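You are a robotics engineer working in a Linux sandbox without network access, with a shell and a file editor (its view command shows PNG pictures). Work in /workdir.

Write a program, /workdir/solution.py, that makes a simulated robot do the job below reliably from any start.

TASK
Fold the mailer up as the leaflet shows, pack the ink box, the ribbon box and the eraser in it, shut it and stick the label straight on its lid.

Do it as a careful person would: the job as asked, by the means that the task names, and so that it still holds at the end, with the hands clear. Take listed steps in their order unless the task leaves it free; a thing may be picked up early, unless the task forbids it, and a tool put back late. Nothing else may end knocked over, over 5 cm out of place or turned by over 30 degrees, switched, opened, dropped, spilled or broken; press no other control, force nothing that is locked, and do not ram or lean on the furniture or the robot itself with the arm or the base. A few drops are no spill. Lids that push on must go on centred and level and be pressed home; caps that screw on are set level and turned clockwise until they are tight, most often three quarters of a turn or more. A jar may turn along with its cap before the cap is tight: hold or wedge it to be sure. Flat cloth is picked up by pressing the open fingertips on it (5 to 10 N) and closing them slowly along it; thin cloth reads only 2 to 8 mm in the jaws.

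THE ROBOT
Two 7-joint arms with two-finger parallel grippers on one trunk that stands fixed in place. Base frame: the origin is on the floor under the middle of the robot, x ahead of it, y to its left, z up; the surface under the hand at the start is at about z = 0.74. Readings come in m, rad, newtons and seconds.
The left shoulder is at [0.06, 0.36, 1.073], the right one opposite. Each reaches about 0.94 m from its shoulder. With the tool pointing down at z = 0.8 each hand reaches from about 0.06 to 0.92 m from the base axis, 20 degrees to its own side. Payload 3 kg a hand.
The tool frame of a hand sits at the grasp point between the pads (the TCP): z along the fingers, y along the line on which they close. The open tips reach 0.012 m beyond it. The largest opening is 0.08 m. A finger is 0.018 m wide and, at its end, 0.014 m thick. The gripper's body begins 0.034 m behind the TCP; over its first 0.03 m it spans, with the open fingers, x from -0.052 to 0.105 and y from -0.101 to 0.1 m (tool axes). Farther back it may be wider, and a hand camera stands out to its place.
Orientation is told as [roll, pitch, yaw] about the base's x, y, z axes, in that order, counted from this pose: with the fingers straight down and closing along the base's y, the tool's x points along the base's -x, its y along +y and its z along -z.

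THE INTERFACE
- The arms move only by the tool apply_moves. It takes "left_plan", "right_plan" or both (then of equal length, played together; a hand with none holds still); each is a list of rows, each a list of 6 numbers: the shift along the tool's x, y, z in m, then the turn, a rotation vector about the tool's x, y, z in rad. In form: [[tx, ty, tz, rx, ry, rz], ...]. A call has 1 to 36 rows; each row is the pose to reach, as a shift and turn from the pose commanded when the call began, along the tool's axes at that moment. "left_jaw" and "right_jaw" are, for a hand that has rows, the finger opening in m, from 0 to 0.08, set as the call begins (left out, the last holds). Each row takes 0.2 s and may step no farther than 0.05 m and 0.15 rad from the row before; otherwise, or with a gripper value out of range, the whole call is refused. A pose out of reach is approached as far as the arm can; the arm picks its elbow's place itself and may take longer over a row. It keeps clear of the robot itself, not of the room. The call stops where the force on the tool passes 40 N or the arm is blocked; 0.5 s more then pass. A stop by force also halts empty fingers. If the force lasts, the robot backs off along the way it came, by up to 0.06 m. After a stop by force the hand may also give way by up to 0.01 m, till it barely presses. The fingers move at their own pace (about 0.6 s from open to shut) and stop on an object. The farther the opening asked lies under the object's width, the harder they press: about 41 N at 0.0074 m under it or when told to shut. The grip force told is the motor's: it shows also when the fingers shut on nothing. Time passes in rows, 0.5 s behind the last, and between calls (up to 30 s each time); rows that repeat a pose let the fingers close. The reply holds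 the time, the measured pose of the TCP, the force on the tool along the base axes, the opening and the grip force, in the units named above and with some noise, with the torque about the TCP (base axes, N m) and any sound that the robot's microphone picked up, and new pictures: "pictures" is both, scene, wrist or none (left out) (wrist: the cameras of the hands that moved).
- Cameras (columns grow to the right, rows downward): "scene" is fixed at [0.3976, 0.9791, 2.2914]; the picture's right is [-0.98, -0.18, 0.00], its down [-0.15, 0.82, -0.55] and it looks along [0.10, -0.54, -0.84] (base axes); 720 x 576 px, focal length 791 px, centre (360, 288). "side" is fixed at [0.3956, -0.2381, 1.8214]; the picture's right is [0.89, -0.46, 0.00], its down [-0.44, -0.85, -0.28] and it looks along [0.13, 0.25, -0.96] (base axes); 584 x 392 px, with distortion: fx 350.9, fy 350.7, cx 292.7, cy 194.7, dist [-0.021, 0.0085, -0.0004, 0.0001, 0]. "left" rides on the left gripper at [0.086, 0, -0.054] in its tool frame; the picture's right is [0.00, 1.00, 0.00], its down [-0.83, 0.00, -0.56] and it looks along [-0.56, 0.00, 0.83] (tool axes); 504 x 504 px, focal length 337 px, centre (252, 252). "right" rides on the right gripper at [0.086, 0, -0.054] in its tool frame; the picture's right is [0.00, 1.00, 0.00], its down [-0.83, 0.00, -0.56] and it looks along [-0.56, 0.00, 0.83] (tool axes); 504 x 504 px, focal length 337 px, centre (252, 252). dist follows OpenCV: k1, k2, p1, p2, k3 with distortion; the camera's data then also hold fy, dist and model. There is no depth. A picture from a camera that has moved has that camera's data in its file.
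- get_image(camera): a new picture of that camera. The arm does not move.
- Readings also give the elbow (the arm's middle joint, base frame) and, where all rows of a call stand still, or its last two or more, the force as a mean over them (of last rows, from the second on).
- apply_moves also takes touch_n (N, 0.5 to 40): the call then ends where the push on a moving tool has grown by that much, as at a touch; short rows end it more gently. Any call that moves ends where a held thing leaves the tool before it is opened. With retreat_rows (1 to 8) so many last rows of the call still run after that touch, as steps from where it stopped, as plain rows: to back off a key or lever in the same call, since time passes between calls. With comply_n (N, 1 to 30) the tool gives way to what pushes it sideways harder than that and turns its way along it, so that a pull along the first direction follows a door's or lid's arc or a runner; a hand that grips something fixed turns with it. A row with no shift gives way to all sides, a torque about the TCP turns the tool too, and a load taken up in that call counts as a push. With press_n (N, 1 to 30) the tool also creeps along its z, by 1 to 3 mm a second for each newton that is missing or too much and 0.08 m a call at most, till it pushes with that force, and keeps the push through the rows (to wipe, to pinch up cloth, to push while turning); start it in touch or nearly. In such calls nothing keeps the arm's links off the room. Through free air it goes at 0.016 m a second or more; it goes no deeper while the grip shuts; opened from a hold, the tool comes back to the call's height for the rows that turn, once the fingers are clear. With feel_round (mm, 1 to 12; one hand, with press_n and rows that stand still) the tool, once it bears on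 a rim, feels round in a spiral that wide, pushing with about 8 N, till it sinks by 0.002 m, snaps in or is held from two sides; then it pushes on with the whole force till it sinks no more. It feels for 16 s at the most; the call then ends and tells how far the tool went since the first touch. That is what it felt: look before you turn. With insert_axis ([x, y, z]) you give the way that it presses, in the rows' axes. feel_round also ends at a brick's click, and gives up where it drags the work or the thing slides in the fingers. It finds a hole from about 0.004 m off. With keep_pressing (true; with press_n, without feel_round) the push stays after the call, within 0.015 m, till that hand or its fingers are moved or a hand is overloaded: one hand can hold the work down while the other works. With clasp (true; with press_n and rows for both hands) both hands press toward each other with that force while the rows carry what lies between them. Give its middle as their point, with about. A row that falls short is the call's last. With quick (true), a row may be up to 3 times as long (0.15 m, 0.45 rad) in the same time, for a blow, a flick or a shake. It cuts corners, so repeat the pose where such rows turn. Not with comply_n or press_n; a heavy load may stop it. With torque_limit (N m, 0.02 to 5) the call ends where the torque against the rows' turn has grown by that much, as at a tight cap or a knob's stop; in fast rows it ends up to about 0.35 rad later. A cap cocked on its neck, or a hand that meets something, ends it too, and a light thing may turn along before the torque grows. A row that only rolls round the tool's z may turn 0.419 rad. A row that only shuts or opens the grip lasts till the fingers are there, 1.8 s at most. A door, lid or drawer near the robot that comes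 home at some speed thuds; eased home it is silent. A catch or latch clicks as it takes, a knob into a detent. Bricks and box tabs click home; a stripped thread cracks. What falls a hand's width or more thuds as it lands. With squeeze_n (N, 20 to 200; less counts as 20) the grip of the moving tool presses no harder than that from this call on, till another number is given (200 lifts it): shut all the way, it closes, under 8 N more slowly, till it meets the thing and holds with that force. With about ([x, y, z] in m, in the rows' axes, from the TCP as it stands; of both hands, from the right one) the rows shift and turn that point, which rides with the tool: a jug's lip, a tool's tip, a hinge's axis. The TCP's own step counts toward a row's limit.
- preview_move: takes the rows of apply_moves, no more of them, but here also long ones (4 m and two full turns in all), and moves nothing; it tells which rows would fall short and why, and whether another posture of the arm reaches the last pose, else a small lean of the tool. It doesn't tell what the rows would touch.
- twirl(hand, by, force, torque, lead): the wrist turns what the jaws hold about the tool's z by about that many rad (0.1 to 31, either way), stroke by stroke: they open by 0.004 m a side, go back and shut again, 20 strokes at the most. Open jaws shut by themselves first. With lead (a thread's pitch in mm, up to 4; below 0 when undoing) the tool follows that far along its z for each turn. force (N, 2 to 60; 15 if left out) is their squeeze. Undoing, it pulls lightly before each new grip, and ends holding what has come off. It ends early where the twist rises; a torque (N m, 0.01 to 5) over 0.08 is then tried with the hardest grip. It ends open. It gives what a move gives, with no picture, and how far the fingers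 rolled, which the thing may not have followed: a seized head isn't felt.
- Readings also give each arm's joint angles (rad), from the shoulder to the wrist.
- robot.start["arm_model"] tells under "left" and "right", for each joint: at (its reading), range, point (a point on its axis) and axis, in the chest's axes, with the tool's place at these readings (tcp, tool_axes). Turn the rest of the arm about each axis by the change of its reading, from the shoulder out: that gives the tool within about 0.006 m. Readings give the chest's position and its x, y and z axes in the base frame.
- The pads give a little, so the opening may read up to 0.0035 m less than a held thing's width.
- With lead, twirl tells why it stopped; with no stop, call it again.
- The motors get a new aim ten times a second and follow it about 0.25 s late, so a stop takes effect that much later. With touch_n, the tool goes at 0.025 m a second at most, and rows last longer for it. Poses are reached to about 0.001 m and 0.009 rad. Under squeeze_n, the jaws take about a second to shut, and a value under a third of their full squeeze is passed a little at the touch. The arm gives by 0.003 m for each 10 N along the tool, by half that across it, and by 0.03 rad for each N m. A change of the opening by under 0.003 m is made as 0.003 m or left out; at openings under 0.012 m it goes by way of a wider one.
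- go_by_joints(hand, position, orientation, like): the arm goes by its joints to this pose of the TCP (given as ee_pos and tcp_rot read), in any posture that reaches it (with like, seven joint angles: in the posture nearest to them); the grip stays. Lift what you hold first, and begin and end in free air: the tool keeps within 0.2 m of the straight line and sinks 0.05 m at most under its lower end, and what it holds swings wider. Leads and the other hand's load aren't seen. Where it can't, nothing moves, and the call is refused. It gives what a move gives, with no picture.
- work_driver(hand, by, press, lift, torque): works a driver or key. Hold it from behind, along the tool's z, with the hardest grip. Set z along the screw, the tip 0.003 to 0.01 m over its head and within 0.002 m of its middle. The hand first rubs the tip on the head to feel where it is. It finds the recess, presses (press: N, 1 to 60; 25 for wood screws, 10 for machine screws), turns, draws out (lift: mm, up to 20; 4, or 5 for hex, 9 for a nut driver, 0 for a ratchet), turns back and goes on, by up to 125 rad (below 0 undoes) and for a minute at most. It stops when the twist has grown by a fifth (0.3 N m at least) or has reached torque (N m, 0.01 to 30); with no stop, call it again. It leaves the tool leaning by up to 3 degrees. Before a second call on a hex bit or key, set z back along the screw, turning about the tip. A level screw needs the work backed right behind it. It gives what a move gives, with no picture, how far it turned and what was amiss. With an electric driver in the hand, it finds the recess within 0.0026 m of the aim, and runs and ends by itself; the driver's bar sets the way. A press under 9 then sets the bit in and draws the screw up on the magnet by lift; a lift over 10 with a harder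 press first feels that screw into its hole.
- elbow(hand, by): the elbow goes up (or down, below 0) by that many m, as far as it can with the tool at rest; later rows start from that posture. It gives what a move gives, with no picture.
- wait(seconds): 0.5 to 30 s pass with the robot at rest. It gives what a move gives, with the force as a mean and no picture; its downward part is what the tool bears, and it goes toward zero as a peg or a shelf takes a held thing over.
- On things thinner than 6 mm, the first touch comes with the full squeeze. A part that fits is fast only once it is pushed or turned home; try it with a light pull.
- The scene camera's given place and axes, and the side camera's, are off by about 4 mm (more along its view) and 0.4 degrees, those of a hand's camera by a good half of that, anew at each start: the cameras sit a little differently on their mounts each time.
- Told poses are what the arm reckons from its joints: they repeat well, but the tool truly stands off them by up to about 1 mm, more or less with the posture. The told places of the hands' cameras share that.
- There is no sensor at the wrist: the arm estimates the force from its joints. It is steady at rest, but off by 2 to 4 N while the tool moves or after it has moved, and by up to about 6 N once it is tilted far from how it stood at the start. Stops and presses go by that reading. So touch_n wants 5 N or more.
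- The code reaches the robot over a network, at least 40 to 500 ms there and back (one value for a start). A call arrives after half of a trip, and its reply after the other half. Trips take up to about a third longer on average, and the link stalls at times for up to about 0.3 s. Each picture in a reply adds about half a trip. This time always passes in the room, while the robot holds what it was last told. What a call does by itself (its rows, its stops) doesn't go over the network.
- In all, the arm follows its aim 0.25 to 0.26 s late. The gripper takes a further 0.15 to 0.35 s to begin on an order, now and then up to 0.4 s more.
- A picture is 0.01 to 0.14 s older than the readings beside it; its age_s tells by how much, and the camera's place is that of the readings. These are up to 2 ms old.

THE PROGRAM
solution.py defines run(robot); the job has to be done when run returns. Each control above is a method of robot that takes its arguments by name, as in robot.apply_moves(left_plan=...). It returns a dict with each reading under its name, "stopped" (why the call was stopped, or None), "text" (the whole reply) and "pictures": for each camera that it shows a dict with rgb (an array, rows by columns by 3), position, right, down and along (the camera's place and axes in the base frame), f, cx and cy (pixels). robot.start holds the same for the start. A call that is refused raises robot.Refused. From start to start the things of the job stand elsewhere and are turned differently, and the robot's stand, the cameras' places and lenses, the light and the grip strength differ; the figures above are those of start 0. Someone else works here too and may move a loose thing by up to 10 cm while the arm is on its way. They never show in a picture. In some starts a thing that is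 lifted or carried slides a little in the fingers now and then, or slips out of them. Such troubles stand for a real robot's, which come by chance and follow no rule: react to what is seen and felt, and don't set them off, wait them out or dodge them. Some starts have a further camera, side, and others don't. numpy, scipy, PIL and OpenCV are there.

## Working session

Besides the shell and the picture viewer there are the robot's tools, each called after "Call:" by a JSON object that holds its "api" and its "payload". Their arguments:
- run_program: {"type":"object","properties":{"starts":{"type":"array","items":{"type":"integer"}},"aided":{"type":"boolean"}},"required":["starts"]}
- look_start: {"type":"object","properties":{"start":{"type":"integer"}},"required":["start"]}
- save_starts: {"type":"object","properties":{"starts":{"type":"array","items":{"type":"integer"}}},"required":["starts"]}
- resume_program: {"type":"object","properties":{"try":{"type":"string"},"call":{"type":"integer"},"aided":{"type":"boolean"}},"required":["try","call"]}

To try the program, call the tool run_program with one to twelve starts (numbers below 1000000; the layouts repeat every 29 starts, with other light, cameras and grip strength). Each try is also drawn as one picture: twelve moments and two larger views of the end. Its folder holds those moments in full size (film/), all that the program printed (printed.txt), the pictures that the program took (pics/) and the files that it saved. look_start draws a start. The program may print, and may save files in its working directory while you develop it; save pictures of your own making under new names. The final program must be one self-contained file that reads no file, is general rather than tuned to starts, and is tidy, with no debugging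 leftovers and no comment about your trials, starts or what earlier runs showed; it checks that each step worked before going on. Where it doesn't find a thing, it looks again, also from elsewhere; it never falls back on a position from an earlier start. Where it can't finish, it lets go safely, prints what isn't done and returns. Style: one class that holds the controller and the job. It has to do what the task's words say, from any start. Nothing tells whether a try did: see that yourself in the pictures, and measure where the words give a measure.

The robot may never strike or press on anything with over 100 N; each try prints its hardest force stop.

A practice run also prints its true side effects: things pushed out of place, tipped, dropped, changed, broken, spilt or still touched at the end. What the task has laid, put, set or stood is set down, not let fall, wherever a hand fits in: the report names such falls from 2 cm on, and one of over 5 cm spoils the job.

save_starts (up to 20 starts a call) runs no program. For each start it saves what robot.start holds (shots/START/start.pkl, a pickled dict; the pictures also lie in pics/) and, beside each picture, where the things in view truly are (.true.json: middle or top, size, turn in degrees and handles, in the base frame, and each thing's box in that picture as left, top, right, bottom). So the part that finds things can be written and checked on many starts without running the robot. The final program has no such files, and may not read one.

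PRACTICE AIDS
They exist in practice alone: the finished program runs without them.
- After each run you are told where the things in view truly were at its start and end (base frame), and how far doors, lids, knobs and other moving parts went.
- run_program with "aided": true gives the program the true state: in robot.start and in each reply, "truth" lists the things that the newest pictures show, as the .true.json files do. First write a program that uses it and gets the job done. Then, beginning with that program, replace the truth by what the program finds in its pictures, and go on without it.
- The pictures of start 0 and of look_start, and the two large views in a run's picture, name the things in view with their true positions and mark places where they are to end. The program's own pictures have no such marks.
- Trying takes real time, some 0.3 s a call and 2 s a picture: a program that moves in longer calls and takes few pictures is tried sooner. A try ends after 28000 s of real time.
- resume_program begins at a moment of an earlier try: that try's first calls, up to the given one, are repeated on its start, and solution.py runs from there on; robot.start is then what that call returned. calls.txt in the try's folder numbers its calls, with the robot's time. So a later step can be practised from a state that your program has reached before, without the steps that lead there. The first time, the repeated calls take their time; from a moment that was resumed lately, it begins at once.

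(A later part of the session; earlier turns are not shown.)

View /workdir/tmp/a.png

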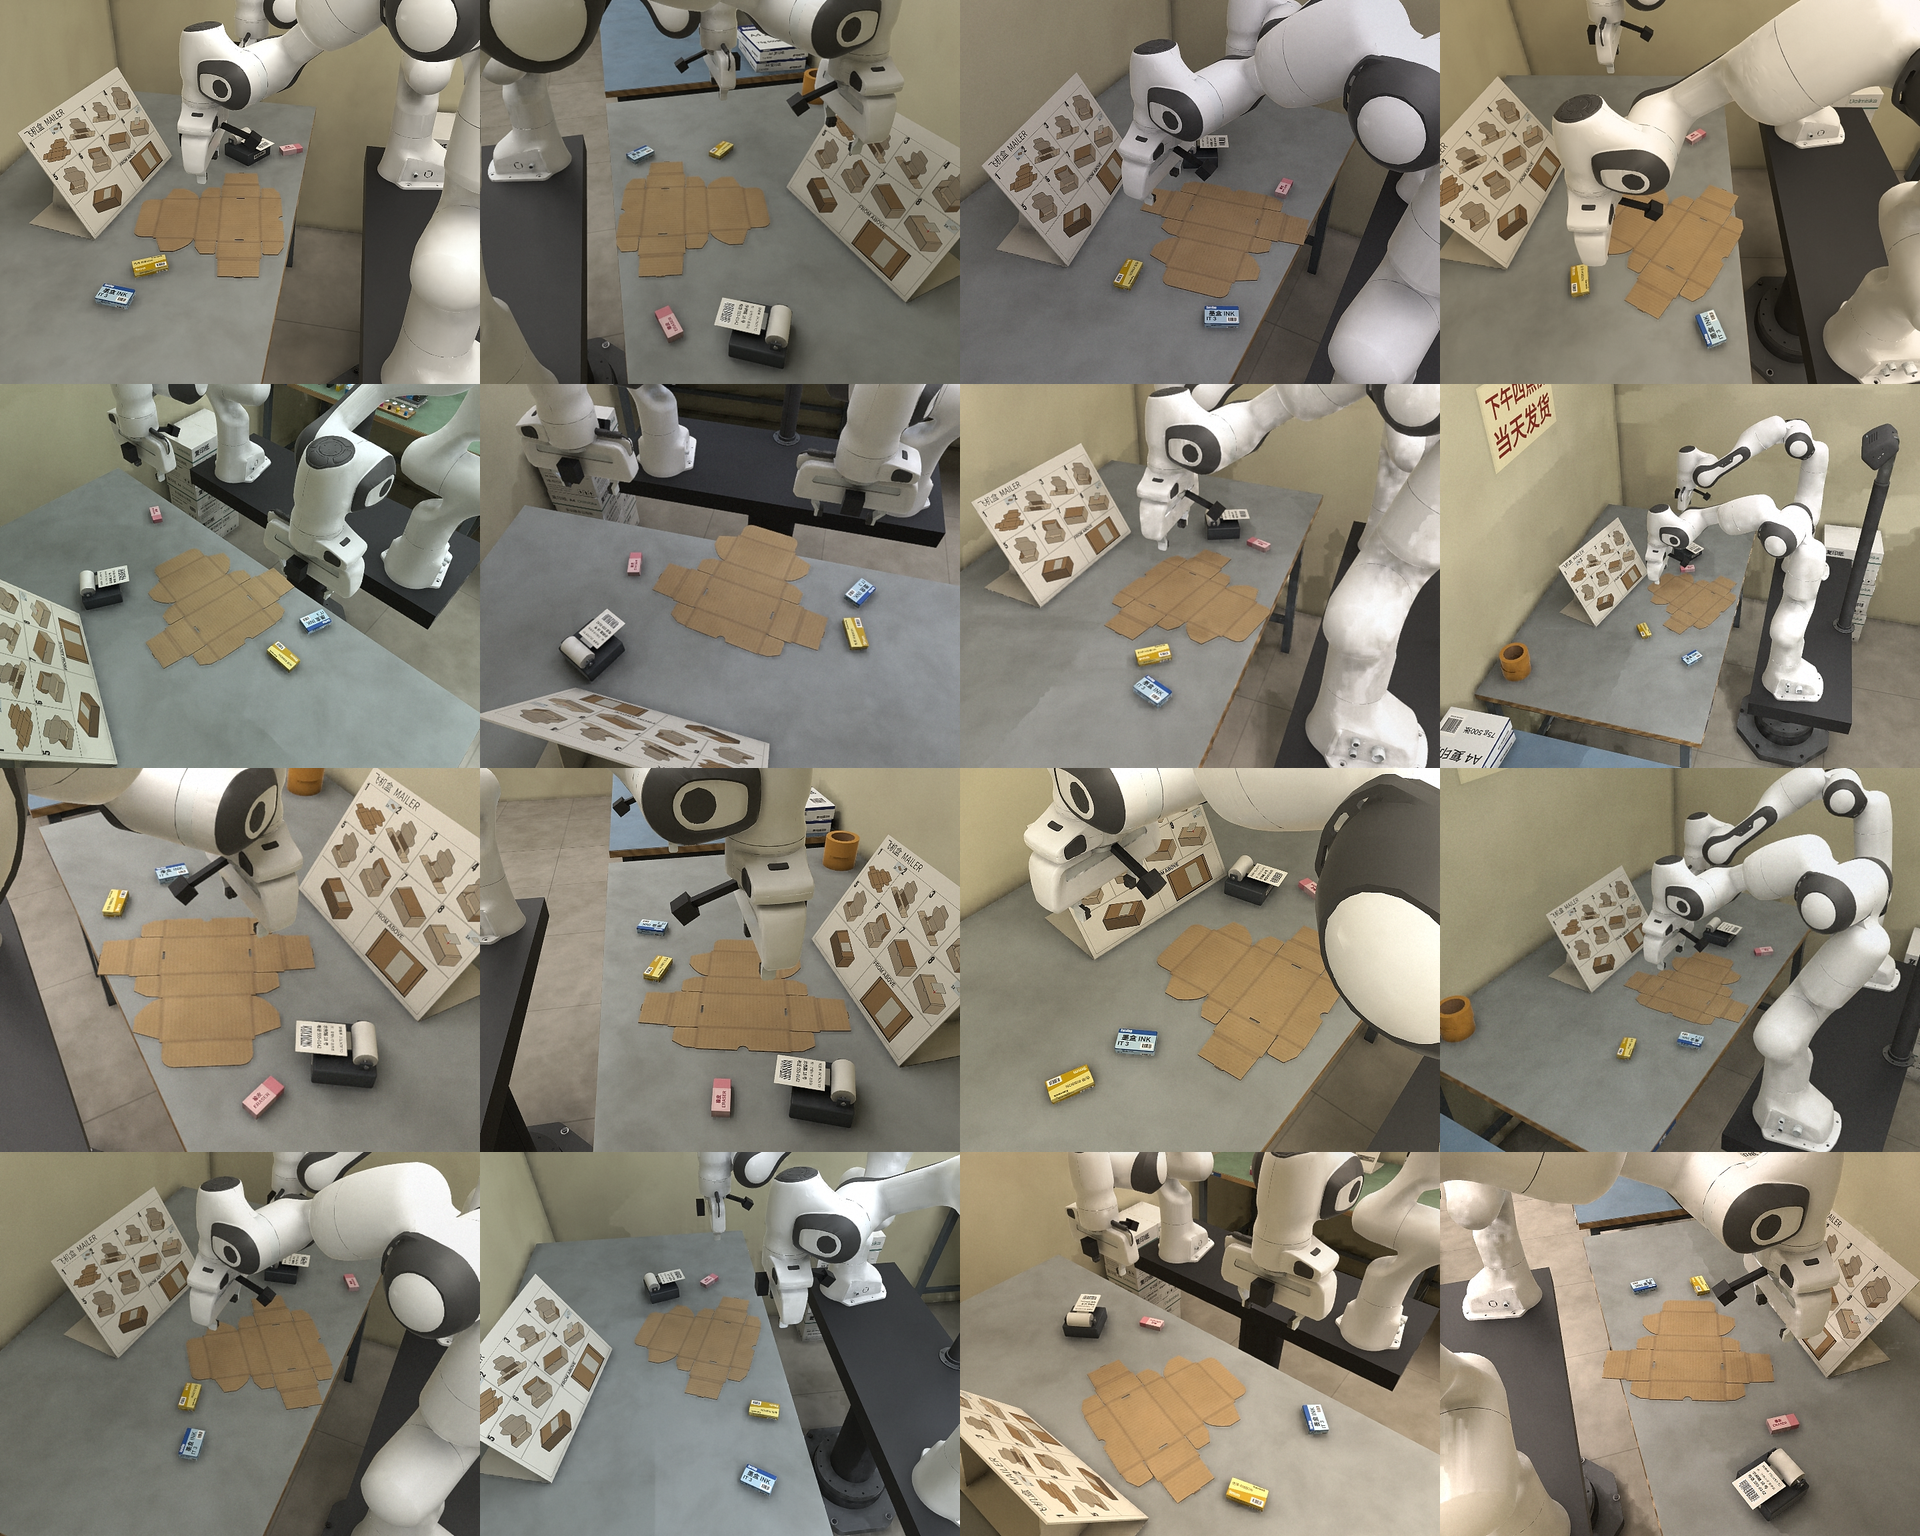

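View /workdir/tmp/b.png

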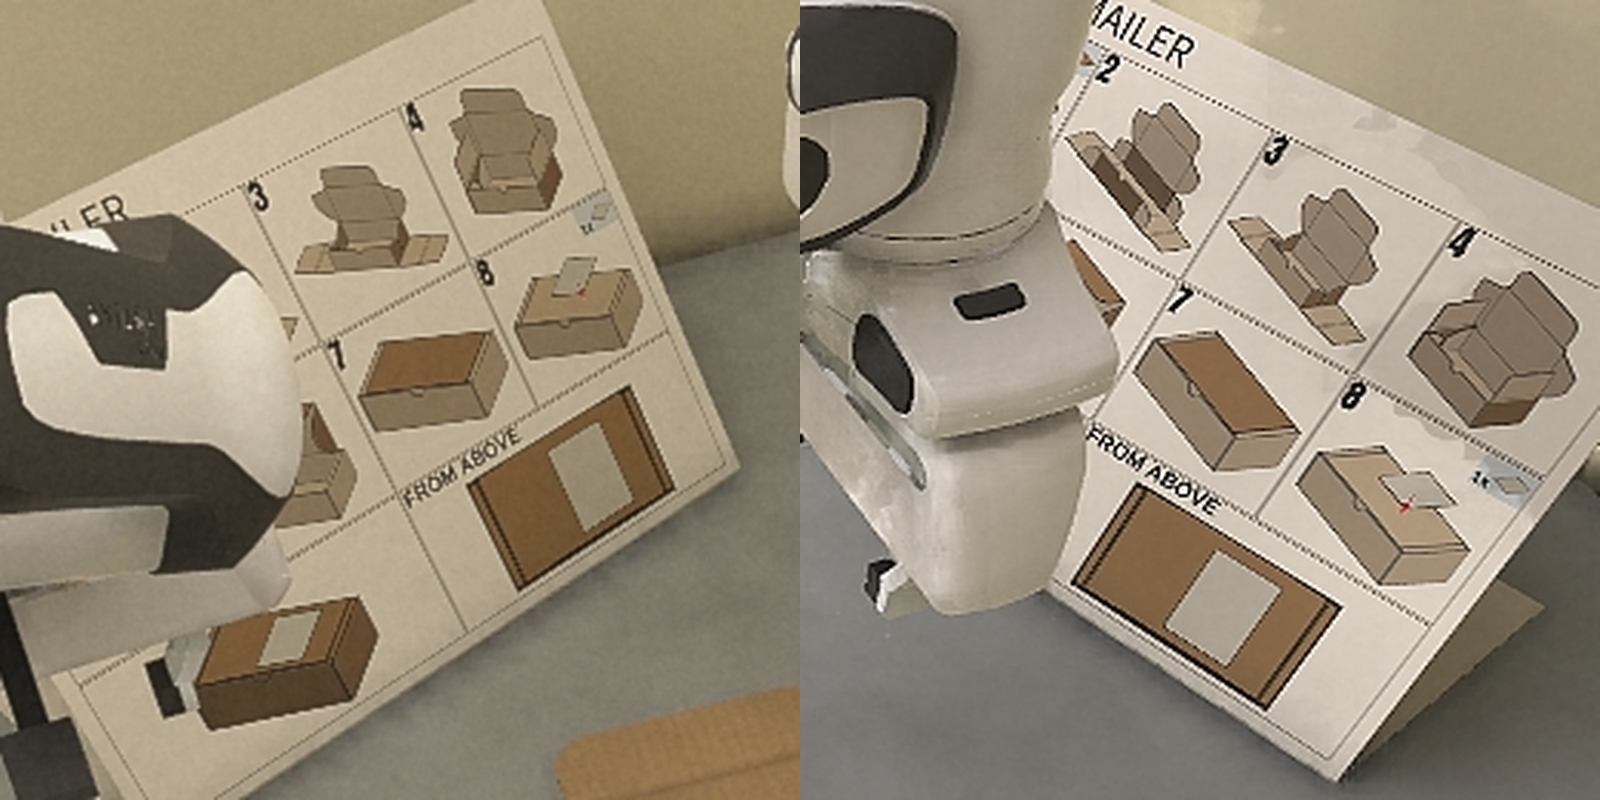

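```bash
cd /workdir; mkdir -p dev; cat > dev/lib.py <<'E'
import numpy as np, os, sys, time, json
from scipy.spatial.transform import Rotation as Rot
R0=np.diag([-1.,1,-1]); D=np.pi/180
def rpy(r,p,y): return Rot.from_euler('xyz',[r,p,y]).as_matrix()@R0
def Rx(a): return Rot.from_rotvec([a*D,0,0]).as_matrix()
def Ry(a): return Rot.from_rotvec([0,a*D,0]).as_matrix()
def Rz(a): return Rot.from_rotvec([0,0,a*D]).as_matrix()
SH={'mailer front wall':'F','mailer back wall':'B','mailer lid':'lid','mailer tuck flap':'tuck'}
for s_,n_ in(('left','L'),('right','R')):
    for a_,b_ in(('front ear','fe'),('back ear','be'),('outer wall','o'),('wall top','t'),('inner wall','i'),('lid wing','w')):
        SH[f'mailer {s_} {a_}']=n_+b_
class C:
    def __init__(s,robot):
        s.r=robot; s.last=robot.start; s.cmd={}; s.T={}; s.n=0
        for h in('left','right'): s.sync(h)
        s.upd(robot.start)
    def upd(s,r):
        s.now={t['name']:t for t in r.get('truth',[])}; s.T.update(s.now)
    def meas(s,h): return np.array(s.last[h+'_ee_pos']), rpy(*s.last[h+'_tcp_rot'])
    def sync(s,h): s.cmd[h]=s.meas(h)
    def frame(s):
        m=s.T['mailer']; a=m['yaw']; c=np.array(m['centre']); 
        s.Mo=np.array([c[0],c[1],0.74]); s.MR=Rz(a)
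    def W(s,p,R):
        "mailer frame mm (tip point) -> world TCP"
        Rw=s.MR@R
        return s.Mo+s.MR@(np.array(p,float)/1000)-Rw@np.array([0,0,0.012]),Rw
    def tip(s,h):
        p,R=s.meas(h); return s.MR.T@(p+R@np.array([0,0,.012])-s.Mo)*1000
    def rep(s,tag='',hs=('left','right')):
        o=f"[{s.n}] {tag} t={s.last.get('clock')} "
        for h in hs:
            o+=f"{h[0]}:{np.round(s.tip(h),1).tolist()} F{np.round(s.MR.T@np.array(s.last[h+'_wrist_force']),1).tolist()} o{s.last[h+'_opening']*1000:.1f} "
        if s.last.get('stopped'): o+=' STOP '+str(s.last['stopped'])[:150]
        for l in s.last['text'].split('\n'):
            if any(w in l for w in('sound','click','heard','short','thud')): o+=' | '+l[:200]
        m=s.now.get('mailer')
        if m: o+=f"\n      M{m['centre']} y{m['yaw']} t{m['tilt']} "
        o+=' '.join(f"{SH[n]}={t['now']:.0f}" for n,t in sorted(s.now.items(),key=lambda x:SH.get(x[0],'')) if n in SH and abs(t['now'])>0.5)
        print(o,flush=True)
    def call(s,**k):
        s.last=s.r.apply_moves(**k); s.n+=1; s.upd(s.last); return s.last
    def pic(s,cam):
        r=s.r.get_image(camera=cam); s.n+=1; s.upd(r); return r
    def wait(s,t):
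        s.last=s.r.wait(seconds=t); s.n+=1; s.upd(s.last)
    def move(s,left=None,right=None,step=.03,turn=.12,hold=1,tag=None,**k):
        "left/right: list of world poses (p,R), equal length"
        P={h:v for h,v in(('left',left),('right',right)) if v is not None}
        P={h:([v] if isinstance(v,tuple) else v) for h,v in P.items()}
        N=max(len(v) for v in P.values())
        P={h:[s.cmd[h]]+v+[v[-1]]*(N-len(v)) for h,v in P.items()}
        seq={h:[] for h in P}
        for i in range(N):
            n=1
            for h,v in P.items():
                n=max(n,np.ceil(np.linalg.norm(v[i+1][0]-v[i][0])/step-1e-6),np.ceil(Rot.from_matrix(v[i][1].T@v[i+1][1]).magnitude()/turn-1e-6))
            n=int(n)
            for h,v in P.items():
                rv=Rot.from_matrix(v[i][1].T@v[i+1][1]).as_rotvec()
                for j in range(1,n+1):
                    seq[h].append((v[i][0]+(v[i+1][0]-v[i][0])*j/n, v[i][1]@Rot.from_rotvec(rv*j/n).as_matrix()))
        for h in seq: seq[h]+=[seq[h][-1]]*hold
        L=len(next(iter(seq.values()))); pics=k.pop('pictures',None); i=0
        while i<L:
            j=min(L,i+36)
            for h in seq:
                for q in range(i,j):
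                    if Rot.from_matrix(s.cmd[h][1].T@seq[h][q][1]).magnitude()>2.8: j=q;break
            a={}
            for h in seq:
                p0,Ra=s.cmd[h]
                a[h+'_plan']=[[float(x) for x in(*(Ra.T@(p-p0)),*Rot.from_matrix(Ra.T@R).as_rotvec())] for p,R in seq[h][i:j]]
            if j==L and pics: a['pictures']=pics
            s.call(**a,**k)
            if s.last['stopped'] or 'press_n' in k or 'comply_n' in k:
                for h in seq: s.sync(h)
            else:
                for h in seq: s.cmd[h]=seq[h][j-1]
            if s.last['stopped']: break
            i=j
        if tag is not None: s.rep(tag,tuple(P))
        return s.last['stopped']
    def m(s,left=None,right=None,**k):
        f=lambda v: None if v is None else [s.W(*x) for x in([v] if isinstance(v,tuple) else v)]
        return s.move(f(left),f(right),**k)
E
cat > solution.py <<'E'
import sys; sys.path.insert(0,'/workdir/dev')
from lib import *
def run(robot):
    c=C(robot); c.frame()
    V=Rz(90)@R0   # neutral for yaw -90
    c.m(left=([-330,0,250],V),right=([0,0,60],V),tag='over')
    c.pic('scene'); c.rep('pic')
    c.m(right=([0,0,10],V),tag='near')
    c.m(right=([0,0,-5],V),touch_n=6,step=.002,tag='touch')
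    print(c.last['text'])
    c.wait(1); c.rep('wait')
    z=c.tip('right')[2]
    c.m(right=([0,0,z],V),press_n=10,hold=6,tag='press')
    print(c.last['text'])
    z=c.tip('right')[2]
    c.m(right=([0,0,z],Rz(20)@V),press_n=10,turn=.05,tag='twist')
    c.m(right=([0,-30,z],Rz(20)@V),press_n=10,step=.005,tag='slide')
    c.pic('scene'); c.rep('pic')
    c.m(right=([0,0,z],V),step=.005,turn=.05,tag='back')
    c.pic('scene'); c.rep('pic')
    c.m(right=([0,0,z+20],V),step=.005,turn=.05,tag='up')
    c.m(right=([250,0,z+20],V),tag='side',right_jaw=0)
    c.m(right=([250,0,-5],V),touch_n=6,step=.002,tag='touch table')
    c.wait(1); c.rep('wait')
    c.m(right=([250,0,40],V))
E
cat > dev/last.sh <<'E'
#!/bin/bash
d=$(ls -d /workdir/runs/* | tail -${1:-1} | head -1); echo $d; cat $d/printed.txt
E
chmod +x dev/last.sh
```

```text
(no output)
```

Call:
{"api": "run_program", "payload": {"starts": [1], "aided": true}}

```text
start 1: the program ran to its end; ended at 25 s after 16 calls; force stops 0; side effects: none; picture: runs/004_start1/film.png
truly, at the start (base frame, m): mailer middle [0.391, -0.034, 0.741], turned -96.0 degrees; ink box middle [0.596, 0.282, 0.749], turned -81.0 degrees; mailer inside top [0.395, -0.034, 0.743], turned -96.0 degrees; ribbon box middle [0.394, 0.29, 0.748], turned 144.0 degrees; eraser middle [0.387, -0.313, 0.748], turned 104.0 degrees; label middle [0.531, -0.258, 0.799], turned -121.0 degrees; mailer left inner wall middle [0.411, 0.15, 0.741], turned to -0.0 degrees (shut 90.0, open 0.0); mailer left wall top middle [0.407, 0.119, 0.741], turned to -0.0 degrees (shut 90.0, open 0.0); mailer left back ear middle [0.481, 0.07, 0.741], turned to 0.0 degrees (shut 90.0, open 0.0); mailer left outer wall middle [0.404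, 0.088, 0.741], turned to -0.0 degrees (shut 90.0, open 0.0); label feeder middle [0.563, -0.277, 0.775], turned -121.0 degrees; mailer left lid wing middle [0.56, 0.052, 0.741], turned to 0.0 degrees (shut 90.0, open 0.0); mailer right lid wing middle [0.538, -0.153, 0.741], turned to 0.0 degrees (shut 90.0, open 0.0); mailer right back ear middle [0.457, -0.154, 0.741], turned to 0.0 degrees (shut 90.0, open 0.0); mailer left front ear middle [0.325, 0.086, 0.741], turned to -0.0 degrees (shut 90.0, open 0.0); mailer lid middle [0.549, -0.051, 0.741], turned to -0.0 degrees (shut 90.0, open 0.0)
truly, at the end (base frame, m): mailer middle [0.395, -0.034, 0.741], turned -98.0 degrees; ink box middle [0.596, 0.282, 0.749], turned -81.0 degrees; mailer inside top [0.399, -0.034, 0.743], turned -98.0 degrees; ribbon box middle [0.394, 0.29, 0.748], turned 144.0 degrees; eraser middle [0.387, -0.313, 0.748], turned 104.0 degrees; label middle [0.531, -0.258, 0.799], turned -121.0 degrees; mailer right inner wall middle [0.368, -0.216, 0.742], turned to -0.0 degrees (shut 90.0, open 0.0); mailer right wall top middle [0.373, -0.186, 0.742], turned to -0.0 degrees (shut 90.0, open 0.0); mailer right outer wall middle [0.377, -0.154, 0.742], turned to 0.2 degrees (shut 90.0, open 0.0); mailer right back ear middle [0.456, -0.156, 0.742], turned to 0.1 degrees (shut 90.0, open 0.0); mailer right front ear middle [0.301, -0.133, 0.742], turned to 0.1 degrees (shut 90.0, open 0.0); label feeder middle [0.563, -0.277, 0.775], turned -121.0 degrees; mailer right lid wing middle [0.537, -0.158, 0.742], turned to 0.0 degrees (shut 90.0, open 0.0); mailer back wall middle [0.474, -0.045, 0.742], turned to 0.0 degrees (shut 90.0, open 0.0); mailer front wall middle [0.316, -0.022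, 0.742], turned to 0.3 degrees (shut 90.0, open 0.0); mailer left inner wall middle [0.422, 0.149, 0.742], turned to -0.0 degrees (shut 90.0, open 0.0)
truly, parts that move: mailer left inner wall turns from 90 (shut) to 0 (open) degrees: -0 at the start, -0 to -0 on the way, -0 at the end; mailer left wall top turns from 90 (shut) to 0 (open) degrees: -0 at the start, -0 to -0 on the way, -0 at the end; mailer left back ear turns from 90 (shut) to 0 (open) degrees: 0 at the start, 0 to 0 on the way, 0 at the end; mailer left outer wall turns from 90 (shut) to 0 (open) degrees: -0 at the start, -0 to -0 on the way, 0 at the end; mailer left lid wing turns from 90 (shut) to 0 (open) degrees: 0 at the start, 0 to 0 on the way, 0 at the end; mailer right lid wing turns from 90 (shut) to 0 (open) degrees: 0 at the start, 0 to 0 on the way, 0 at the end; mailer right back ear turns from 90 (shut) to 0 (open) degrees: 0 at the start, 0 to 0.1 on the way, 0.1 at the end; mailer left front ear turns from 90 (shut) to 0 (open) degrees: -0 at the start, -0 to -0 on the way, 0 at the end

stopped in row 6 (right hand): the force on the tool changed by as much as was asked; the commanded pose now lies on the row's line, as far along as the tool got
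[5] wait t=7.9 l:[-330.0, -0.3, 250.0] F[-0.3, -1.3, 0.1] o80.0 r:[0.4, 0.2, 2.8] F[1.0, 0.5, 0.6] o80.0 
      M[0.391, -0.034, 0.741] y-96.0 t0 
[6] press t=9.8 r:[-0.7, 0.2, 2.8] F[1.5, -1.9, 8.9] o80.0 
      M[0.391, -0.033, 0.741] y-96.0 t0 
clock: 9.8
left_ee_pos: [0.4251, 0.2942, 1.002]
left_tcp_rot: [-0.002, -0.002, -0.099]
left_wrist_force: [-1.3, 0.4, 0.1]
left_mean force: [-1.3, 0.35, 0.15]
left_moment: [-0.06, -0.14, 0.06]
left_opening: 0.08
left_grasp_force: 0.1
left_joint angles: [0.157, -0.452, 0.023, 2.723, 0.016, 0.869, 0.066]
left_elbow: [-0.0031, 0.3681, 1.3931]
right_ee_pos: [0.3913, -0.0333, 0.7548]
right_tcp_rot: [0.0, 0.0, -0.107]
right_wrist_force: [-2.0, -1.3, 8.9]
right_mean force: [-1.81, -1.78, 9.71]
right_moment: [-0.09, -0.07, 0.09]
right_opening: 0.08
right_grasp_force: 0.2
right_joint angles: [0.588, 0.469, 0.14, 2.457, -0.281, 0.227, 1.093]
right_elbow: [0.2332, -0.2311, 1.3179]
right joints allow a turn about the tool's z of: [1.92, -5.411]
chest position: [-0.0004, 0.0, 1.073]
chest axes: [[1.0, 0.0, 0.0002], [0.0, 1.0, 0.0], [-0.0002, 0.0, 1.0]]
[7] twist t=12.2 r:[-0.6, -0.0, 2.9] F[0.5, -0.3, 12.4] o80.0 
      M[0.391, -0.033, 0.741] y-93.0 t0 
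[8] slide t=14.2 r:[-0.0, -29.5, 3.1] F[-0.6, 4.6, 9.4] o79.6 
      M[0.375, -0.032, 0.741] y-93.0 t0 
[9] pic t=14.2 l:[-330.0, -0.3, 250.0] F[-0.2, -1.4, 0.1] o80.0 r:[-0.0, -29.5, 3.1] F[-0.6, 4.6, 9.4] o79.6 
      M[0.375, -0.032, 0.741] y-93.0 t0 
[10] back t=16.6 r:[0.6, -1.9, 2.9] F[2.1, -5.9, 13.8] o80.0 
      M[0.395, -0.033, 0.741] y-98.0 t0 
[11] pic t=16.6 l:[-329.8, -0.5, 250.1] F[0.0, -1.1, 0.0] o80.0 r:[0.6, -1.9, 2.9] F[2.1, -5.9, 13.8] o80.0 
      M[0.395, -0.033, 0.741] y-98.0 t0 
[12] up t=18.4 r:[0.9, -1.3, 17.8] F[-0.1, 1.4, -2.1] o80.0 
      M[0.395, -0.034, 0.741] y-98.0 t0 
[13] side t=21.0 r:[250.6, 0.5, 19.4] F[-0.7, 1.3, -0.8] o0.0 
      M[0.395, -0.034, 0.741] y-98.0 t0 
[14] touch table t=22.3 r:[250.7, 0.5, 17.1] F[-0.1, -0.8, 1.5] o0.0  STOP stopped in row 4 (right hand): the force on the tool changed by as much as was asked; the commanded pose now lies on the row's line, as far along as t
      M[0.395, -0.034, 0.741] y-98.0 t0 
[15] wait t=23.9 l:[-330.0, -0.3, 250.0] F[-0.3, -0.9, 0.1] o80.0 r:[250.6, 0.6, 17.2] F[-0.7, -0.3, 0.4] o0.0 
      M[0.395, -0.034, 0.741] y-98.0 t0
```

```bash
cd /workdir; dev/last.sh | grep -v "^left_\|chest"
```

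```text
/workdir/runs/004_start1
[1] over t=3.2 l:[-330.0, -0.5, 250.1] F[0.3, -0.6, -0.3] o80.0 r:[0.0, 0.1, 60.0] F[0.3, 0.1, -0.6] o80.0 
      M[0.391, -0.034, 0.741] y-96.0 t0 
[2] pic t=3.2 l:[-330.0, -0.5, 250.1] F[0.3, -0.6, -0.3] o80.0 r:[0.0, 0.1, 60.0] F[0.3, 0.1, -0.6] o80.0 
      M[0.391, -0.034, 0.741] y-96.0 t0 
[3] near t=4.5 r:[0.1, -0.3, 9.7] F[-0.1, 1.0, 0.3] o80.0 
      M[0.391, -0.034, 0.741] y-96.0 t0 
[4] touch t=6.3 r:[0.4, 0.2, 2.8] F[0.5, 0.6, 0.6] o80.0  STOP stopped in row 6 (right hand): the force on the tool changed by as much as was asked; the commanded pose now lies on the row's line, as far along as t
      M[0.391, -0.034, 0.741] y-96.0 t0 
clock: 6.3
right_ee_pos: [0.3912, -0.0344, 0.7548]
right_tcp_rot: [0.0, 0.002, -0.107]
right_wrist_force: [0.5, -0.6, 0.6]
right_moment: [0.05, 0.07, 0.12]
right_opening: 0.08
right_grasp_force: 0.0
right_joint angles: [0.583, 0.468, 0.141, 2.459, -0.279, 0.229, 1.089]
right_elbow: [0.233, -0.2322, 1.3179]
right joints allow a turn about the tool's z of: [1.92, -5.411]
stopped in row 6 (right hand): the force on the tool changed by as much as was asked; the commanded pose now lies on the row's line, as far along as the tool got
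[5] wait t=7.9 l:[-330.0, -0.3, 250.0] F[-0.3, -1.3, 0.1] o80.0 r:[0.4, 0.2, 2.8] F[1.0, 0.5, 0.6] o80.0 
      M[0.391, -0.034, 0.741] y-96.0 t0 
[6] press t=9.8 r:[-0.7, 0.2, 2.8] F[1.5, -1.9, 8.9] o80.0 
      M[0.391, -0.033, 0.741] y-96.0 t0 
clock: 9.8
right_ee_pos: [0.3913, -0.0333, 0.7548]
right_tcp_rot: [0.0, 0.0, -0.107]
right_wrist_force: [-2.0, -1.3, 8.9]
right_mean force: [-1.81, -1.78, 9.71]
right_moment: [-0.09, -0.07, 0.09]
right_opening: 0.08
right_grasp_force: 0.2
right_joint angles: [0.588, 0.469, 0.14, 2.457, -0.281, 0.227, 1.093]
right_elbow: [0.2332, -0.2311, 1.3179]
right joints allow a turn about the tool's z of: [1.92, -5.411]
[7] twist t=12.2 r:[-0.6, -0.0, 2.9] F[0.5, -0.3, 12.4] o80.0 
      M[0.391, -0.033, 0.741] y-93.0 t0 
[8] slide t=14.2 r:[-0.0, -29.5, 3.1] F[-0.6, 4.6, 9.4] o79.6 
      M[0.375, -0.032, 0.741] y-93.0 t0 
[9] pic t=14.2 l:[-330.0, -0.3, 250.0] F[-0.2, -1.4, 0.1] o80.0 r:[-0.0, -29.5, 3.1] F[-0.6, 4.6, 9.4] o79.6 
      M[0.375, -0.032, 0.741] y-93.0 t0 
[10] back t=16.6 r:[0.6, -1.9, 2.9] F[2.1, -5.9, 13.8] o80.0 
      M[0.395, -0.033, 0.741] y-98.0 t0 
[11] pic t=16.6 l:[-329.8, -0.5, 250.1] F[0.0, -1.1, 0.0] o80.0 r:[0.6, -1.9, 2.9] F[2.1, -5.9, 13.8] o80.0 
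      M[0.395, -0.033, 0.741] y-98.0 t0 
[12] up t=18.4 r:[0.9, -1.3, 17.8] F[-0.1, 1.4, -2.1] o80.0 
      M[0.395, -0.034, 0.741] y-98.0 t0 
[13] side t=21.0 r:[250.6, 0.5, 19.4] F[-0.7, 1.3, -0.8] o0.0 
      M[0.395, -0.034, 0.741] y-98.0 t0 
[14] touch table t=22.3 r:[250.7, 0.5, 17.1] F[-0.1, -0.8, 1.5] o0.0  STOP stopped in row 4 (right hand): the force on the tool changed by as much as was asked; the commanded pose now lies on the row's line, as far along as t
      M[0.395, -0.034, 0.741] y-98.0 t0 
[15] wait t=23.9 l:[-330.0, -0.3, 250.0] F[-0.3, -0.9, 0.1] o80.0 r:[250.6, 0.6, 17.2] F[-0.7, -0.3, 0.4] o0.0 
      M[0.395, -0.034, 0.741] y-98.0 t0 
```

```bash
cd /workdir; cat > dev/rect.py <<'E'
import numpy as np, cv2, json, sys
def load(p):
    c=json.load(open(p+'.json')); c['rgb']=cv2.imread(p+'.png')[:,:,::-1].copy(); return c
def proj(c,P):
    d=P-np.array(c['position']); z=d@np.array(c['along'])
    return np.stack([c['cx']+c['f']*(d@np.array(c['right']))/z, c['cy']+c['f']*(d@np.array(c['down']))/z],-1)
def rect(c,o,yaw,x0,x1,y0,y1,s,z=0.743):
    a=np.radians(yaw); X,Y=np.meshgrid(np.arange(x0,x1,1/s),np.arange(y1,y0,-1/s))
    P=np.stack([o[0]+(X*np.cos(a)-Y*np.sin(a))/1000,o[1]+(X*np.sin(a)+Y*np.cos(a))/1000,0*X+z],-1)
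    uv=proj(c,P).astype(np.float32)-0.5
    return cv2.remap(c['rgb'],uv[...,0],uv[...,1],cv2.INTER_CUBIC)
if __name__=='__main__':
    c=load('runs/003_start0/pics/005_left')
    s=3.5; im=rect(c,(0.450,-0.005),-80.3,-230,230,-120,270,s)
    for x in range(-220,230,20):
        cv2.line(im,(int((x+230)*s),0),(int((x+230)*s),2000),(0,0,255) if x%100 else (255,0,0),1); cv2.putText(im,str(x),(int((x+230)*s),12),0,.4,(255,255,255))
    for y in range(-100,270,20):
        cv2.line(im,(0,int((270-y)*s)),(2000,int((270-y)*s)),(0,0,255) if y%100 else (255,0,0),1); cv2.putText(im,str(y),(0,int((270-y)*s)),0,.4,(255,255,255))
    cv2.imwrite('tmp/a.png',im[:,:,::-1])
E
python3 dev/rect.py
```

```text
(no output)
```

View /workdir/tmp/a.png

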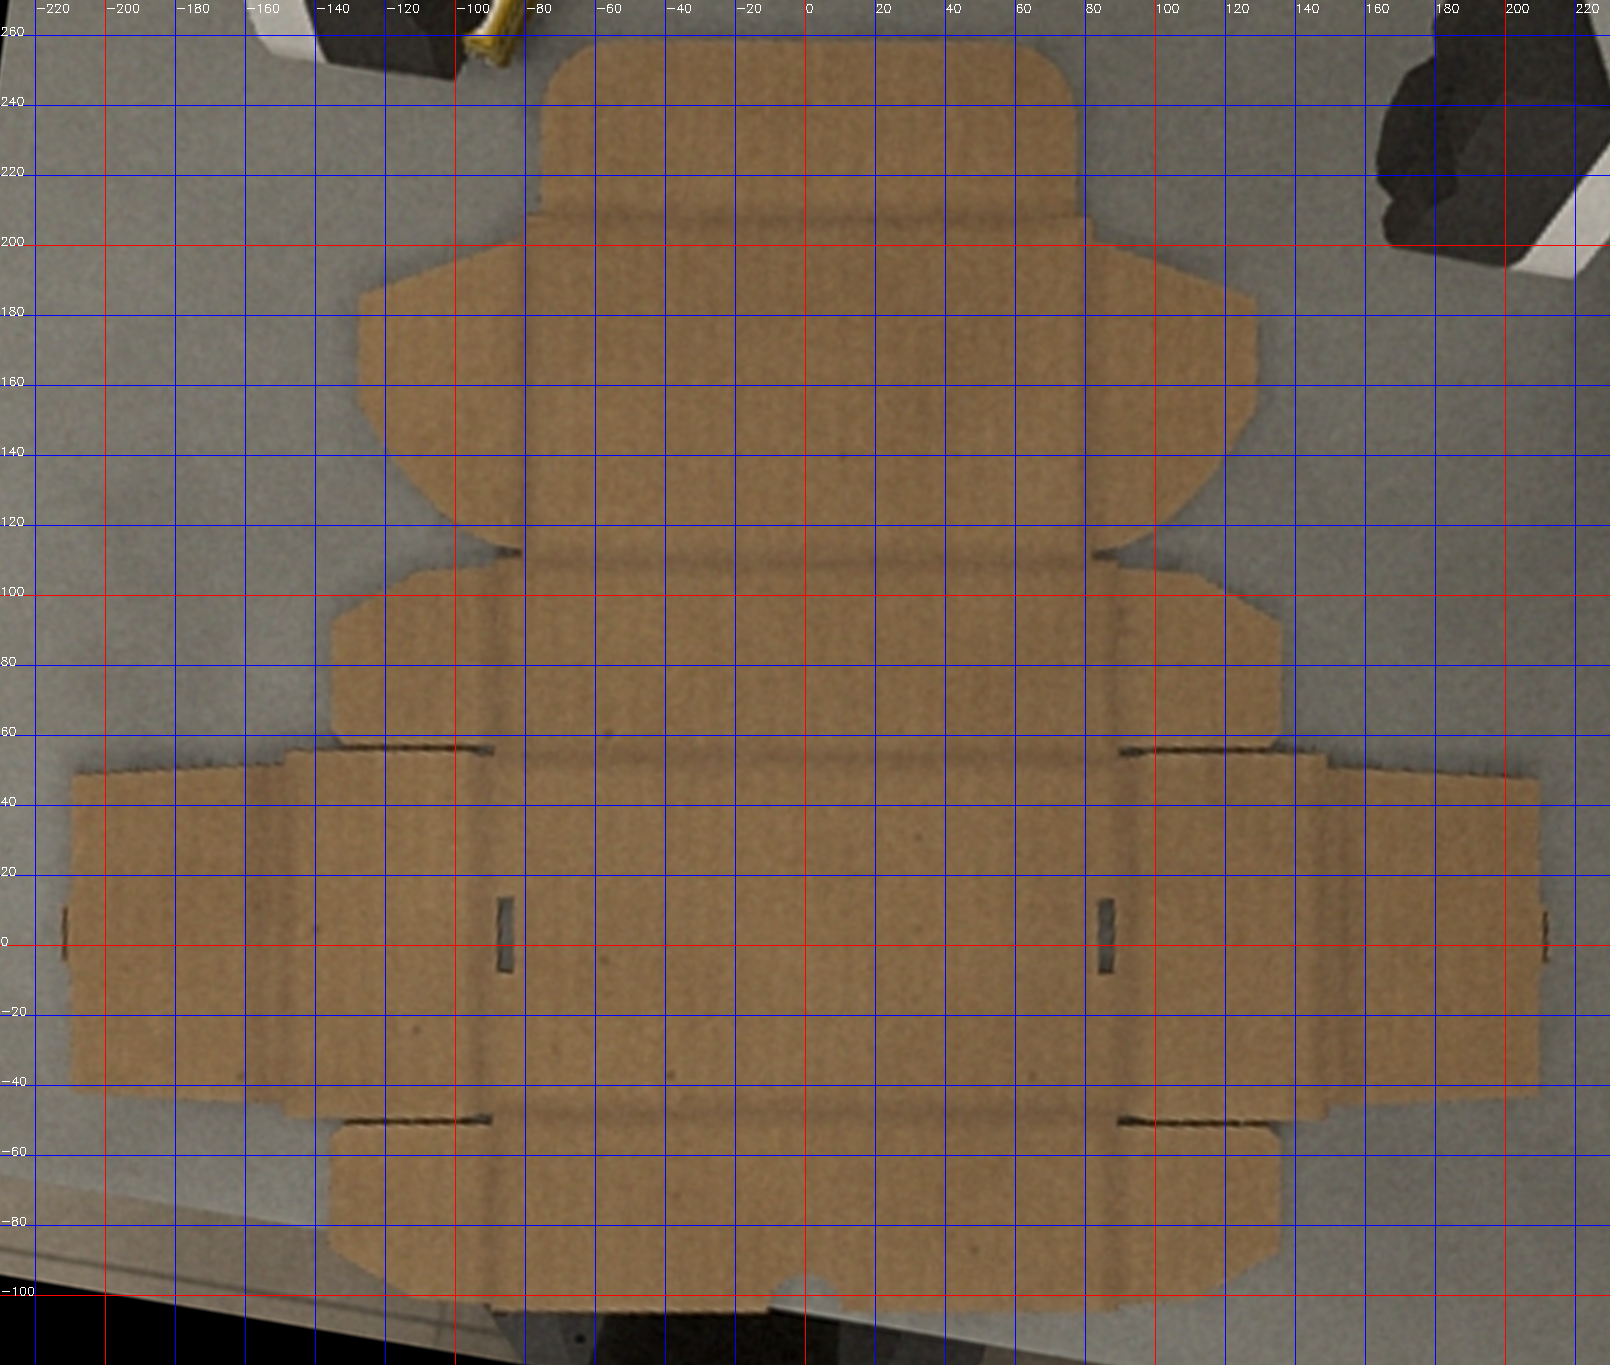

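```bash
cd /workdir; cat > solution.py <<'E'
import sys; sys.path.insert(0,'/workdir/dev')
from lib import *
def run(robot):
    c=C(robot); c.frame()
    # left camera looks along -y, level
    Rl=Rz(-90)@Ry(-56)@R0
    pl=np.array([0.45,0.0,1.0])
    cam=pl+Rl@np.array([.086,0,-.054]); print(cam, Rl@np.array([-.56,0,.83]))
    pr=np.array([0.45,-0.17,cam[2]-0.02])
    c.move(right=(pr+[0,-.1,0],R0),left=(pl,Rl),tag='a')
    c.move(right=(pr,R0),left=(pl,Rl),pictures='wrist',tag='b')
    c.move(right=(pr,Rz(90)@R0),left=(pl,Rl),pictures='wrist',tag='c')
    c.move(right=(pr+[0,.075,0.01],Rz(90)@R0),left=(pl,Rl),pictures='wrist',right_jaw=0.02,tag='d')
    c.move(right=(pr+[0,0.,0],Rz(90)@R0),left=(pl,Rl),tag='c')
    c.move(right=(pr+[0,-0.15,-.03],Rz(0)@R0),left=(pl,Rl),pictures='wrist',tag='e')
E
```

```text
(no output)
```

Call:
{"api": "run_program", "payload": {"starts": [1]}}

```text
start 1: the program crashed; ended at 0 s after 0 calls; force stops 0; side effects: none; picture: runs/005_start1/film.png
truly, at the start (base frame, m): mailer middle [0.391, -0.034, 0.741], turned -96.0 degrees; ink box middle [0.596, 0.282, 0.749], turned -81.0 degrees; mailer inside top [0.395, -0.034, 0.743], turned -96.0 degrees; ribbon box middle [0.394, 0.29, 0.748], turned 144.0 degrees; eraser middle [0.387, -0.313, 0.748], turned 104.0 degrees; label middle [0.531, -0.258, 0.799], turned -121.0 degrees; mailer left inner wall middle [0.411, 0.15, 0.741], turned to -0.0 degrees (shut 90.0, open 0.0); mailer left wall top middle [0.407, 0.119, 0.741], turned to -0.0 degrees (shut 90.0, open 0.0); mailer left back ear middle [0.481, 0.07, 0.741], turned to 0.0 degrees (shut 90.0, open 0.0); mailer left outer wall middle [0.404, 0.088, 0.741], turned to -0.0 degrees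 (shut 90.0, open 0.0); label feeder middle [0.563, -0.277, 0.775], turned -121.0 degrees; mailer left lid wing middle [0.56, 0.052, 0.741], turned to 0.0 degrees (shut 90.0, open 0.0); mailer right lid wing middle [0.538, -0.153, 0.741], turned to 0.0 degrees (shut 90.0, open 0.0); mailer right back ear middle [0.457, -0.154, 0.741], turned to 0.0 degrees (shut 90.0, open 0.0); mailer left front ear middle [0.325, 0.086, 0.741], turned to -0.0 degrees (shut 90.0, open 0.0); mailer lid middle [0.549, -0.051, 0.741], turned to -0.0 degrees (shut 90.0, open 0.0)
truly, at the end (base frame, m): mailer middle [0.391, -0.034, 0.741], turned -96.0 degrees; ink box middle [0.596, 0.282, 0.749], turned -81.0 degrees; mailer inside top [0.395, -0.034, 0.743], turned -96.0 degrees; ribbon box middle [0.394, 0.29, 0.748], turned 144.0 degrees; eraser middle [0.387, -0.313, 0.748], turned 104.0 degrees; label middle [0.531, -0.258, 0.799], turned -121.0 degrees; mailer left inner wall middle [0.411, 0.15, 0.741], turned to -0.0 degrees (shut 90.0, open 0.0); mailer left wall top middle [0.407, 0.119, 0.741], turned to -0.0 degrees (shut 90.0, open 0.0); mailer left back ear middle [0.481, 0.07, 0.741], turned to 0.0 degrees (shut 90.0, open 0.0); mailer left outer wall middle [0.404, 0.088, 0.741], turned to -0.0 degrees (shut 90.0, open 0.0); label feeder middle [0.563, -0.277, 0.775], turned -121.0 degrees; mailer left lid wing middle [0.56, 0.052, 0.741], turned to 0.0 degrees (shut 90.0, open 0.0); mailer right lid wing middle [0.538, -0.153, 0.741], turned to 0.0 degrees (shut 90.0, open 0.0); mailer right back ear middle [0.457, -0.154, 0.741], turned to 0.0 degrees (shut 90.0, open 0.0); mailer left front ear middle [0.325, 0.086, 0.741], turned to -0.0 degrees (shut 90.0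, open 0.0); mailer lid middle [0.549, -0.051, 0.741], turned to -0.0 degrees (shut 90.0, open 0.0)
truly, parts that move: mailer left inner wall turns from 90 (shut) to 0 (open) degrees: -0 at the start, -0 to -0 on the way, -0 at the end; mailer left wall top turns from 90 (shut) to 0 (open) degrees: -0 at the start, -0 to -0 on the way, -0 at the end; mailer left back ear turns from 90 (shut) to 0 (open) degrees: 0 at the start, 0 to 0 on the way, 0 at the end; mailer left outer wall turns from 90 (shut) to 0 (open) degrees: -0 at the start, -0 to -0 on the way, -0 at the end; mailer left lid wing turns from 90 (shut) to 0 (open) degrees: 0 at the start, 0 to 0 on the way, 0 at the end; mailer right lid wing turns from 90 (shut) to 0 (open) degrees: 0 at the start, 0 to 0 on the way, 0 at the end; mailer right back ear turns from 90 (shut) to 0 (open) degrees: 0 at the start, 0 to 0 on the way, 0 at the end; mailer left front ear turns from 90 (shut) to 0 (open) degrees: -0 at the start, -0 to -0 on the way, -0 at the end
Traceback (most recent call last):
  File "solution.py", line 4, in run
    c=C(robot); c.frame()
                ~~~~~~~^^
  File "/workdir/dev/lib.py", line 22, in frame
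    m=s.T['mailer']; a=m['yaw']; c=np.array(m['centre']);
      ~~~^^^^^^^^^^
KeyError: 'mailer'
```

```bash
cd /workdir; d=$(ls -d runs/* | tail -1); ls $d/pics
```

```text
000_left.json
000_left.png
000_right.json
000_right.png
000_scene.json
000_scene.png
000_side.json
000_side.png
```

Call:
{"api": "run_program", "payload": {"starts": [1], "aided": true}}

```text
start 1: the program ran to its end; ended at 16 s after 6 calls; force stops 0; side effects: none; picture: runs/006_start1/film.png
truly, at the start (base frame, m): mailer middle [0.391, -0.034, 0.741], turned -96.0 degrees; ink box middle [0.596, 0.282, 0.749], turned -81.0 degrees; mailer inside top [0.395, -0.034, 0.743], turned -96.0 degrees; ribbon box middle [0.394, 0.29, 0.748], turned 144.0 degrees; eraser middle [0.387, -0.313, 0.748], turned 104.0 degrees; label middle [0.531, -0.258, 0.799], turned -121.0 degrees; mailer left inner wall middle [0.411, 0.15, 0.741], turned to -0.0 degrees (shut 90.0, open 0.0); mailer left wall top middle [0.407, 0.119, 0.741], turned to -0.0 degrees (shut 90.0, open 0.0); mailer left back ear middle [0.481, 0.07, 0.741], turned to 0.0 degrees (shut 90.0, open 0.0); mailer left outer wall middle [0.404, 0.088, 0.741], turned to -0.0 degrees (shut 90.0, open 0.0); label feeder middle [0.563, -0.277, 0.775], turned -121.0 degrees; mailer left lid wing middle [0.56, 0.052, 0.741], turned to 0.0 degrees (shut 90.0, open 0.0); mailer right lid wing middle [0.538, -0.153, 0.741], turned to 0.0 degrees (shut 90.0, open 0.0); mailer right back ear middle [0.457, -0.154, 0.741], turned to 0.0 degrees (shut 90.0, open 0.0); mailer left front ear middle [0.325, 0.086, 0.741], turned to -0.0 degrees (shut 90.0, open 0.0); mailer lid middle [0.549, -0.051, 0.741], turned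 to -0.0 degrees (shut 90.0, open 0.0)
truly, at the end (base frame, m): mailer middle [0.391, -0.034, 0.741], turned -96.0 degrees; ink box middle [0.596, 0.282, 0.749], turned -81.0 degrees; mailer inside top [0.395, -0.034, 0.743], turned -96.0 degrees; ribbon box middle [0.394, 0.29, 0.748], turned 144.0 degrees; eraser middle [0.387, -0.313, 0.748], turned 104.0 degrees; label middle [0.531, -0.258, 0.799], turned -121.0 degrees; label feeder middle [0.563, -0.277, 0.775], turned -121.0 degrees; mailer right inner wall middle [0.372, -0.218, 0.741], turned to -0.0 degrees (shut 90.0, open 0.0); mailer right wall top middle [0.375, -0.187, 0.741], turned to -0.0 degrees (shut 90.0, open 0.0); mailer right back ear middle [0.457, -0.154, 0.741], turned to 0.0 degrees (shut 90.0, open 0.0); mailer right outer wall middle [0.378, -0.155, 0.741], turned to -0.0 degrees (shut 90.0, open 0.0); mailer right lid wing middle [0.538, -0.153, 0.741], turned to 0.0 degrees (shut 90.0, open 0.0); mailer back wall middle [0.471, -0.042, 0.741], turned to -0.0 degrees (shut 90.0, open 0.0); mailer left back ear middle [0.481, 0.07, 0.741], turned to 0.0 degrees (shut 90.0, open 0.0); mailer left outer wall middle [0.404, 0.088, 0.741], turned to -0.0 degrees (shut 90.0, open 0.0); mailer lid middle [0.549, -0.051, 0.741], turned to -0.0 degrees (shut 90.0, open 0.0)
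truly, parts that move: mailer left inner wall turns from 90 (shut) to 0 (open) degrees: -0 at the start, -0 to -0 on the way, -0 at the end; mailer left wall top turns from 90 (shut) to 0 (open) degrees: -0 at the start, -0 to -0 on the way, -0 at the end; mailer left back ear turns from 90 (shut) to 0 (open) degrees: 0 at the start, 0 to 0 on the way, 0 at the end; mailer left outer wall turns from 90 (shut) to 0 (open) degrees: -0 at the start, -0 to -0 on the way, -0 at the end; mailer left lid wing turns from 90 (shut) to 0 (open) degrees: 0 at the start, 0 to 0 on the way, 0 at the end; mailer right lid wing turns from 90 (shut) to 0 (open) degrees: 0 at the start, 0 to 0 on the way, 0 at the end; mailer right back ear turns from 90 (shut) to 0 (open) degrees: 0 at the start, 0 to 0 on the way, 0 at the end; mailer left front ear turns from 90 (shut) to 0 (open) degrees: -0 at the start, -0 to -0 on the way, -0 at the end
[0.45       0.09285862 0.95889919] [ 2.22321986e-16 -1.00124921e+00  1.30930750e-04]
[1] a t=3.8 l:[-29.9, 56.4, 253.2] F[-1.7, -1.4, -0.2] o80.0 r:[228.1, 83.0, 187.1] F[-0.0, -0.5, -1.5] o80.0 
      M[0.391, -0.034, 0.741] y-96.0 t0 
[2] b t=5.3 l:[-30.4, 56.4, 253.5] F[-1.5, -1.1, -0.1] o80.0 r:[128.9, 73.1, 186.8] F[1.4, 0.6, -1.3] o80.0 
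      M[0.391, -0.034, 0.741] y-96.0 t0 
[3] c t=9.0 l:[-30.3, 56.3, 253.6] F[-1.5, -1.0, -0.3] o80.0 r:[128.9, 73.0, 186.9] F[-0.1, -0.6, -1.3] o80.0 
      M[0.391, -0.034, 0.741] y-96.0 t0 
[4] d t=10.4 l:[-30.4, 56.4, 253.6] F[-2.1, -1.2, -0.4] o80.0 r:[54.3, 64.6, 197.1] F[1.2, 0.9, -0.3] o20.4 
      M[0.391, -0.034, 0.741] y-96.0 t0 
[5] c t=11.9 l:[-30.0, 56.4, 253.6] F[-2.5, -0.7, -0.6] o80.0 r:[129.3, 72.7, 187.1] F[-0.9, 1.5, -1.7] o20.4 
      M[0.391, -0.034, 0.741] y-96.0 t0 
[6] e t=15.4 l:[-30.2, 56.4, 253.6] F[-1.9, -0.9, -1.0] o80.0 r:[278.3, 88.0, 157.2] F[-0.4, 0.9, 0.5] o20.4 
      M[0.391, -0.034, 0.741] y-96.0 t0
```

```bash
cd /workdir; cat > dev/mont.py <<'E'
import sys,glob,os
from PIL import Image,ImageDraw
# usage: mont.py pattern cols width [run]
runs=sorted(glob.glob('/workdir/runs/*'),key=lambda p:int(os.path.basename(p).split('_')[0]))
d=runs[-1] if len(sys.argv)<5 else [r for r in runs if int(os.path.basename(r).split('_')[0])==int(sys.argv[4])][0]
fs=[]
for p in sys.argv[1].split(','): fs+=sorted(glob.glob(d+'/'+p+'.png'))
fs=[f for f in fs if '/000_' not in f]
n=int(sys.argv[2]); w=int(sys.argv[3]); ims=[Image.open(f).convert('RGB') for f in fs]
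h=max(int(w*i.height/i.width) for i in ims)
W=Image.new('RGB',(w*n,h*((len(ims)+n-1)//n)))
for k,(f,i) in enumerate(zip(fs,ims)):
    i=i.resize((w,int(w*i.height/i.width)),Image.LANCZOS); ImageDraw.Draw(i).text((3,3),os.path.basename(f),fill=(255,255,0)); W.paste(i,(w*(k%n),h*(k//n)))
W.save('/workdir/tmp/a.png'); print(d,len(fs))
E
python3 dev/mont.py 'pics/*left' 2 700
```

```text
/workdir/runs/006_start1 4
```

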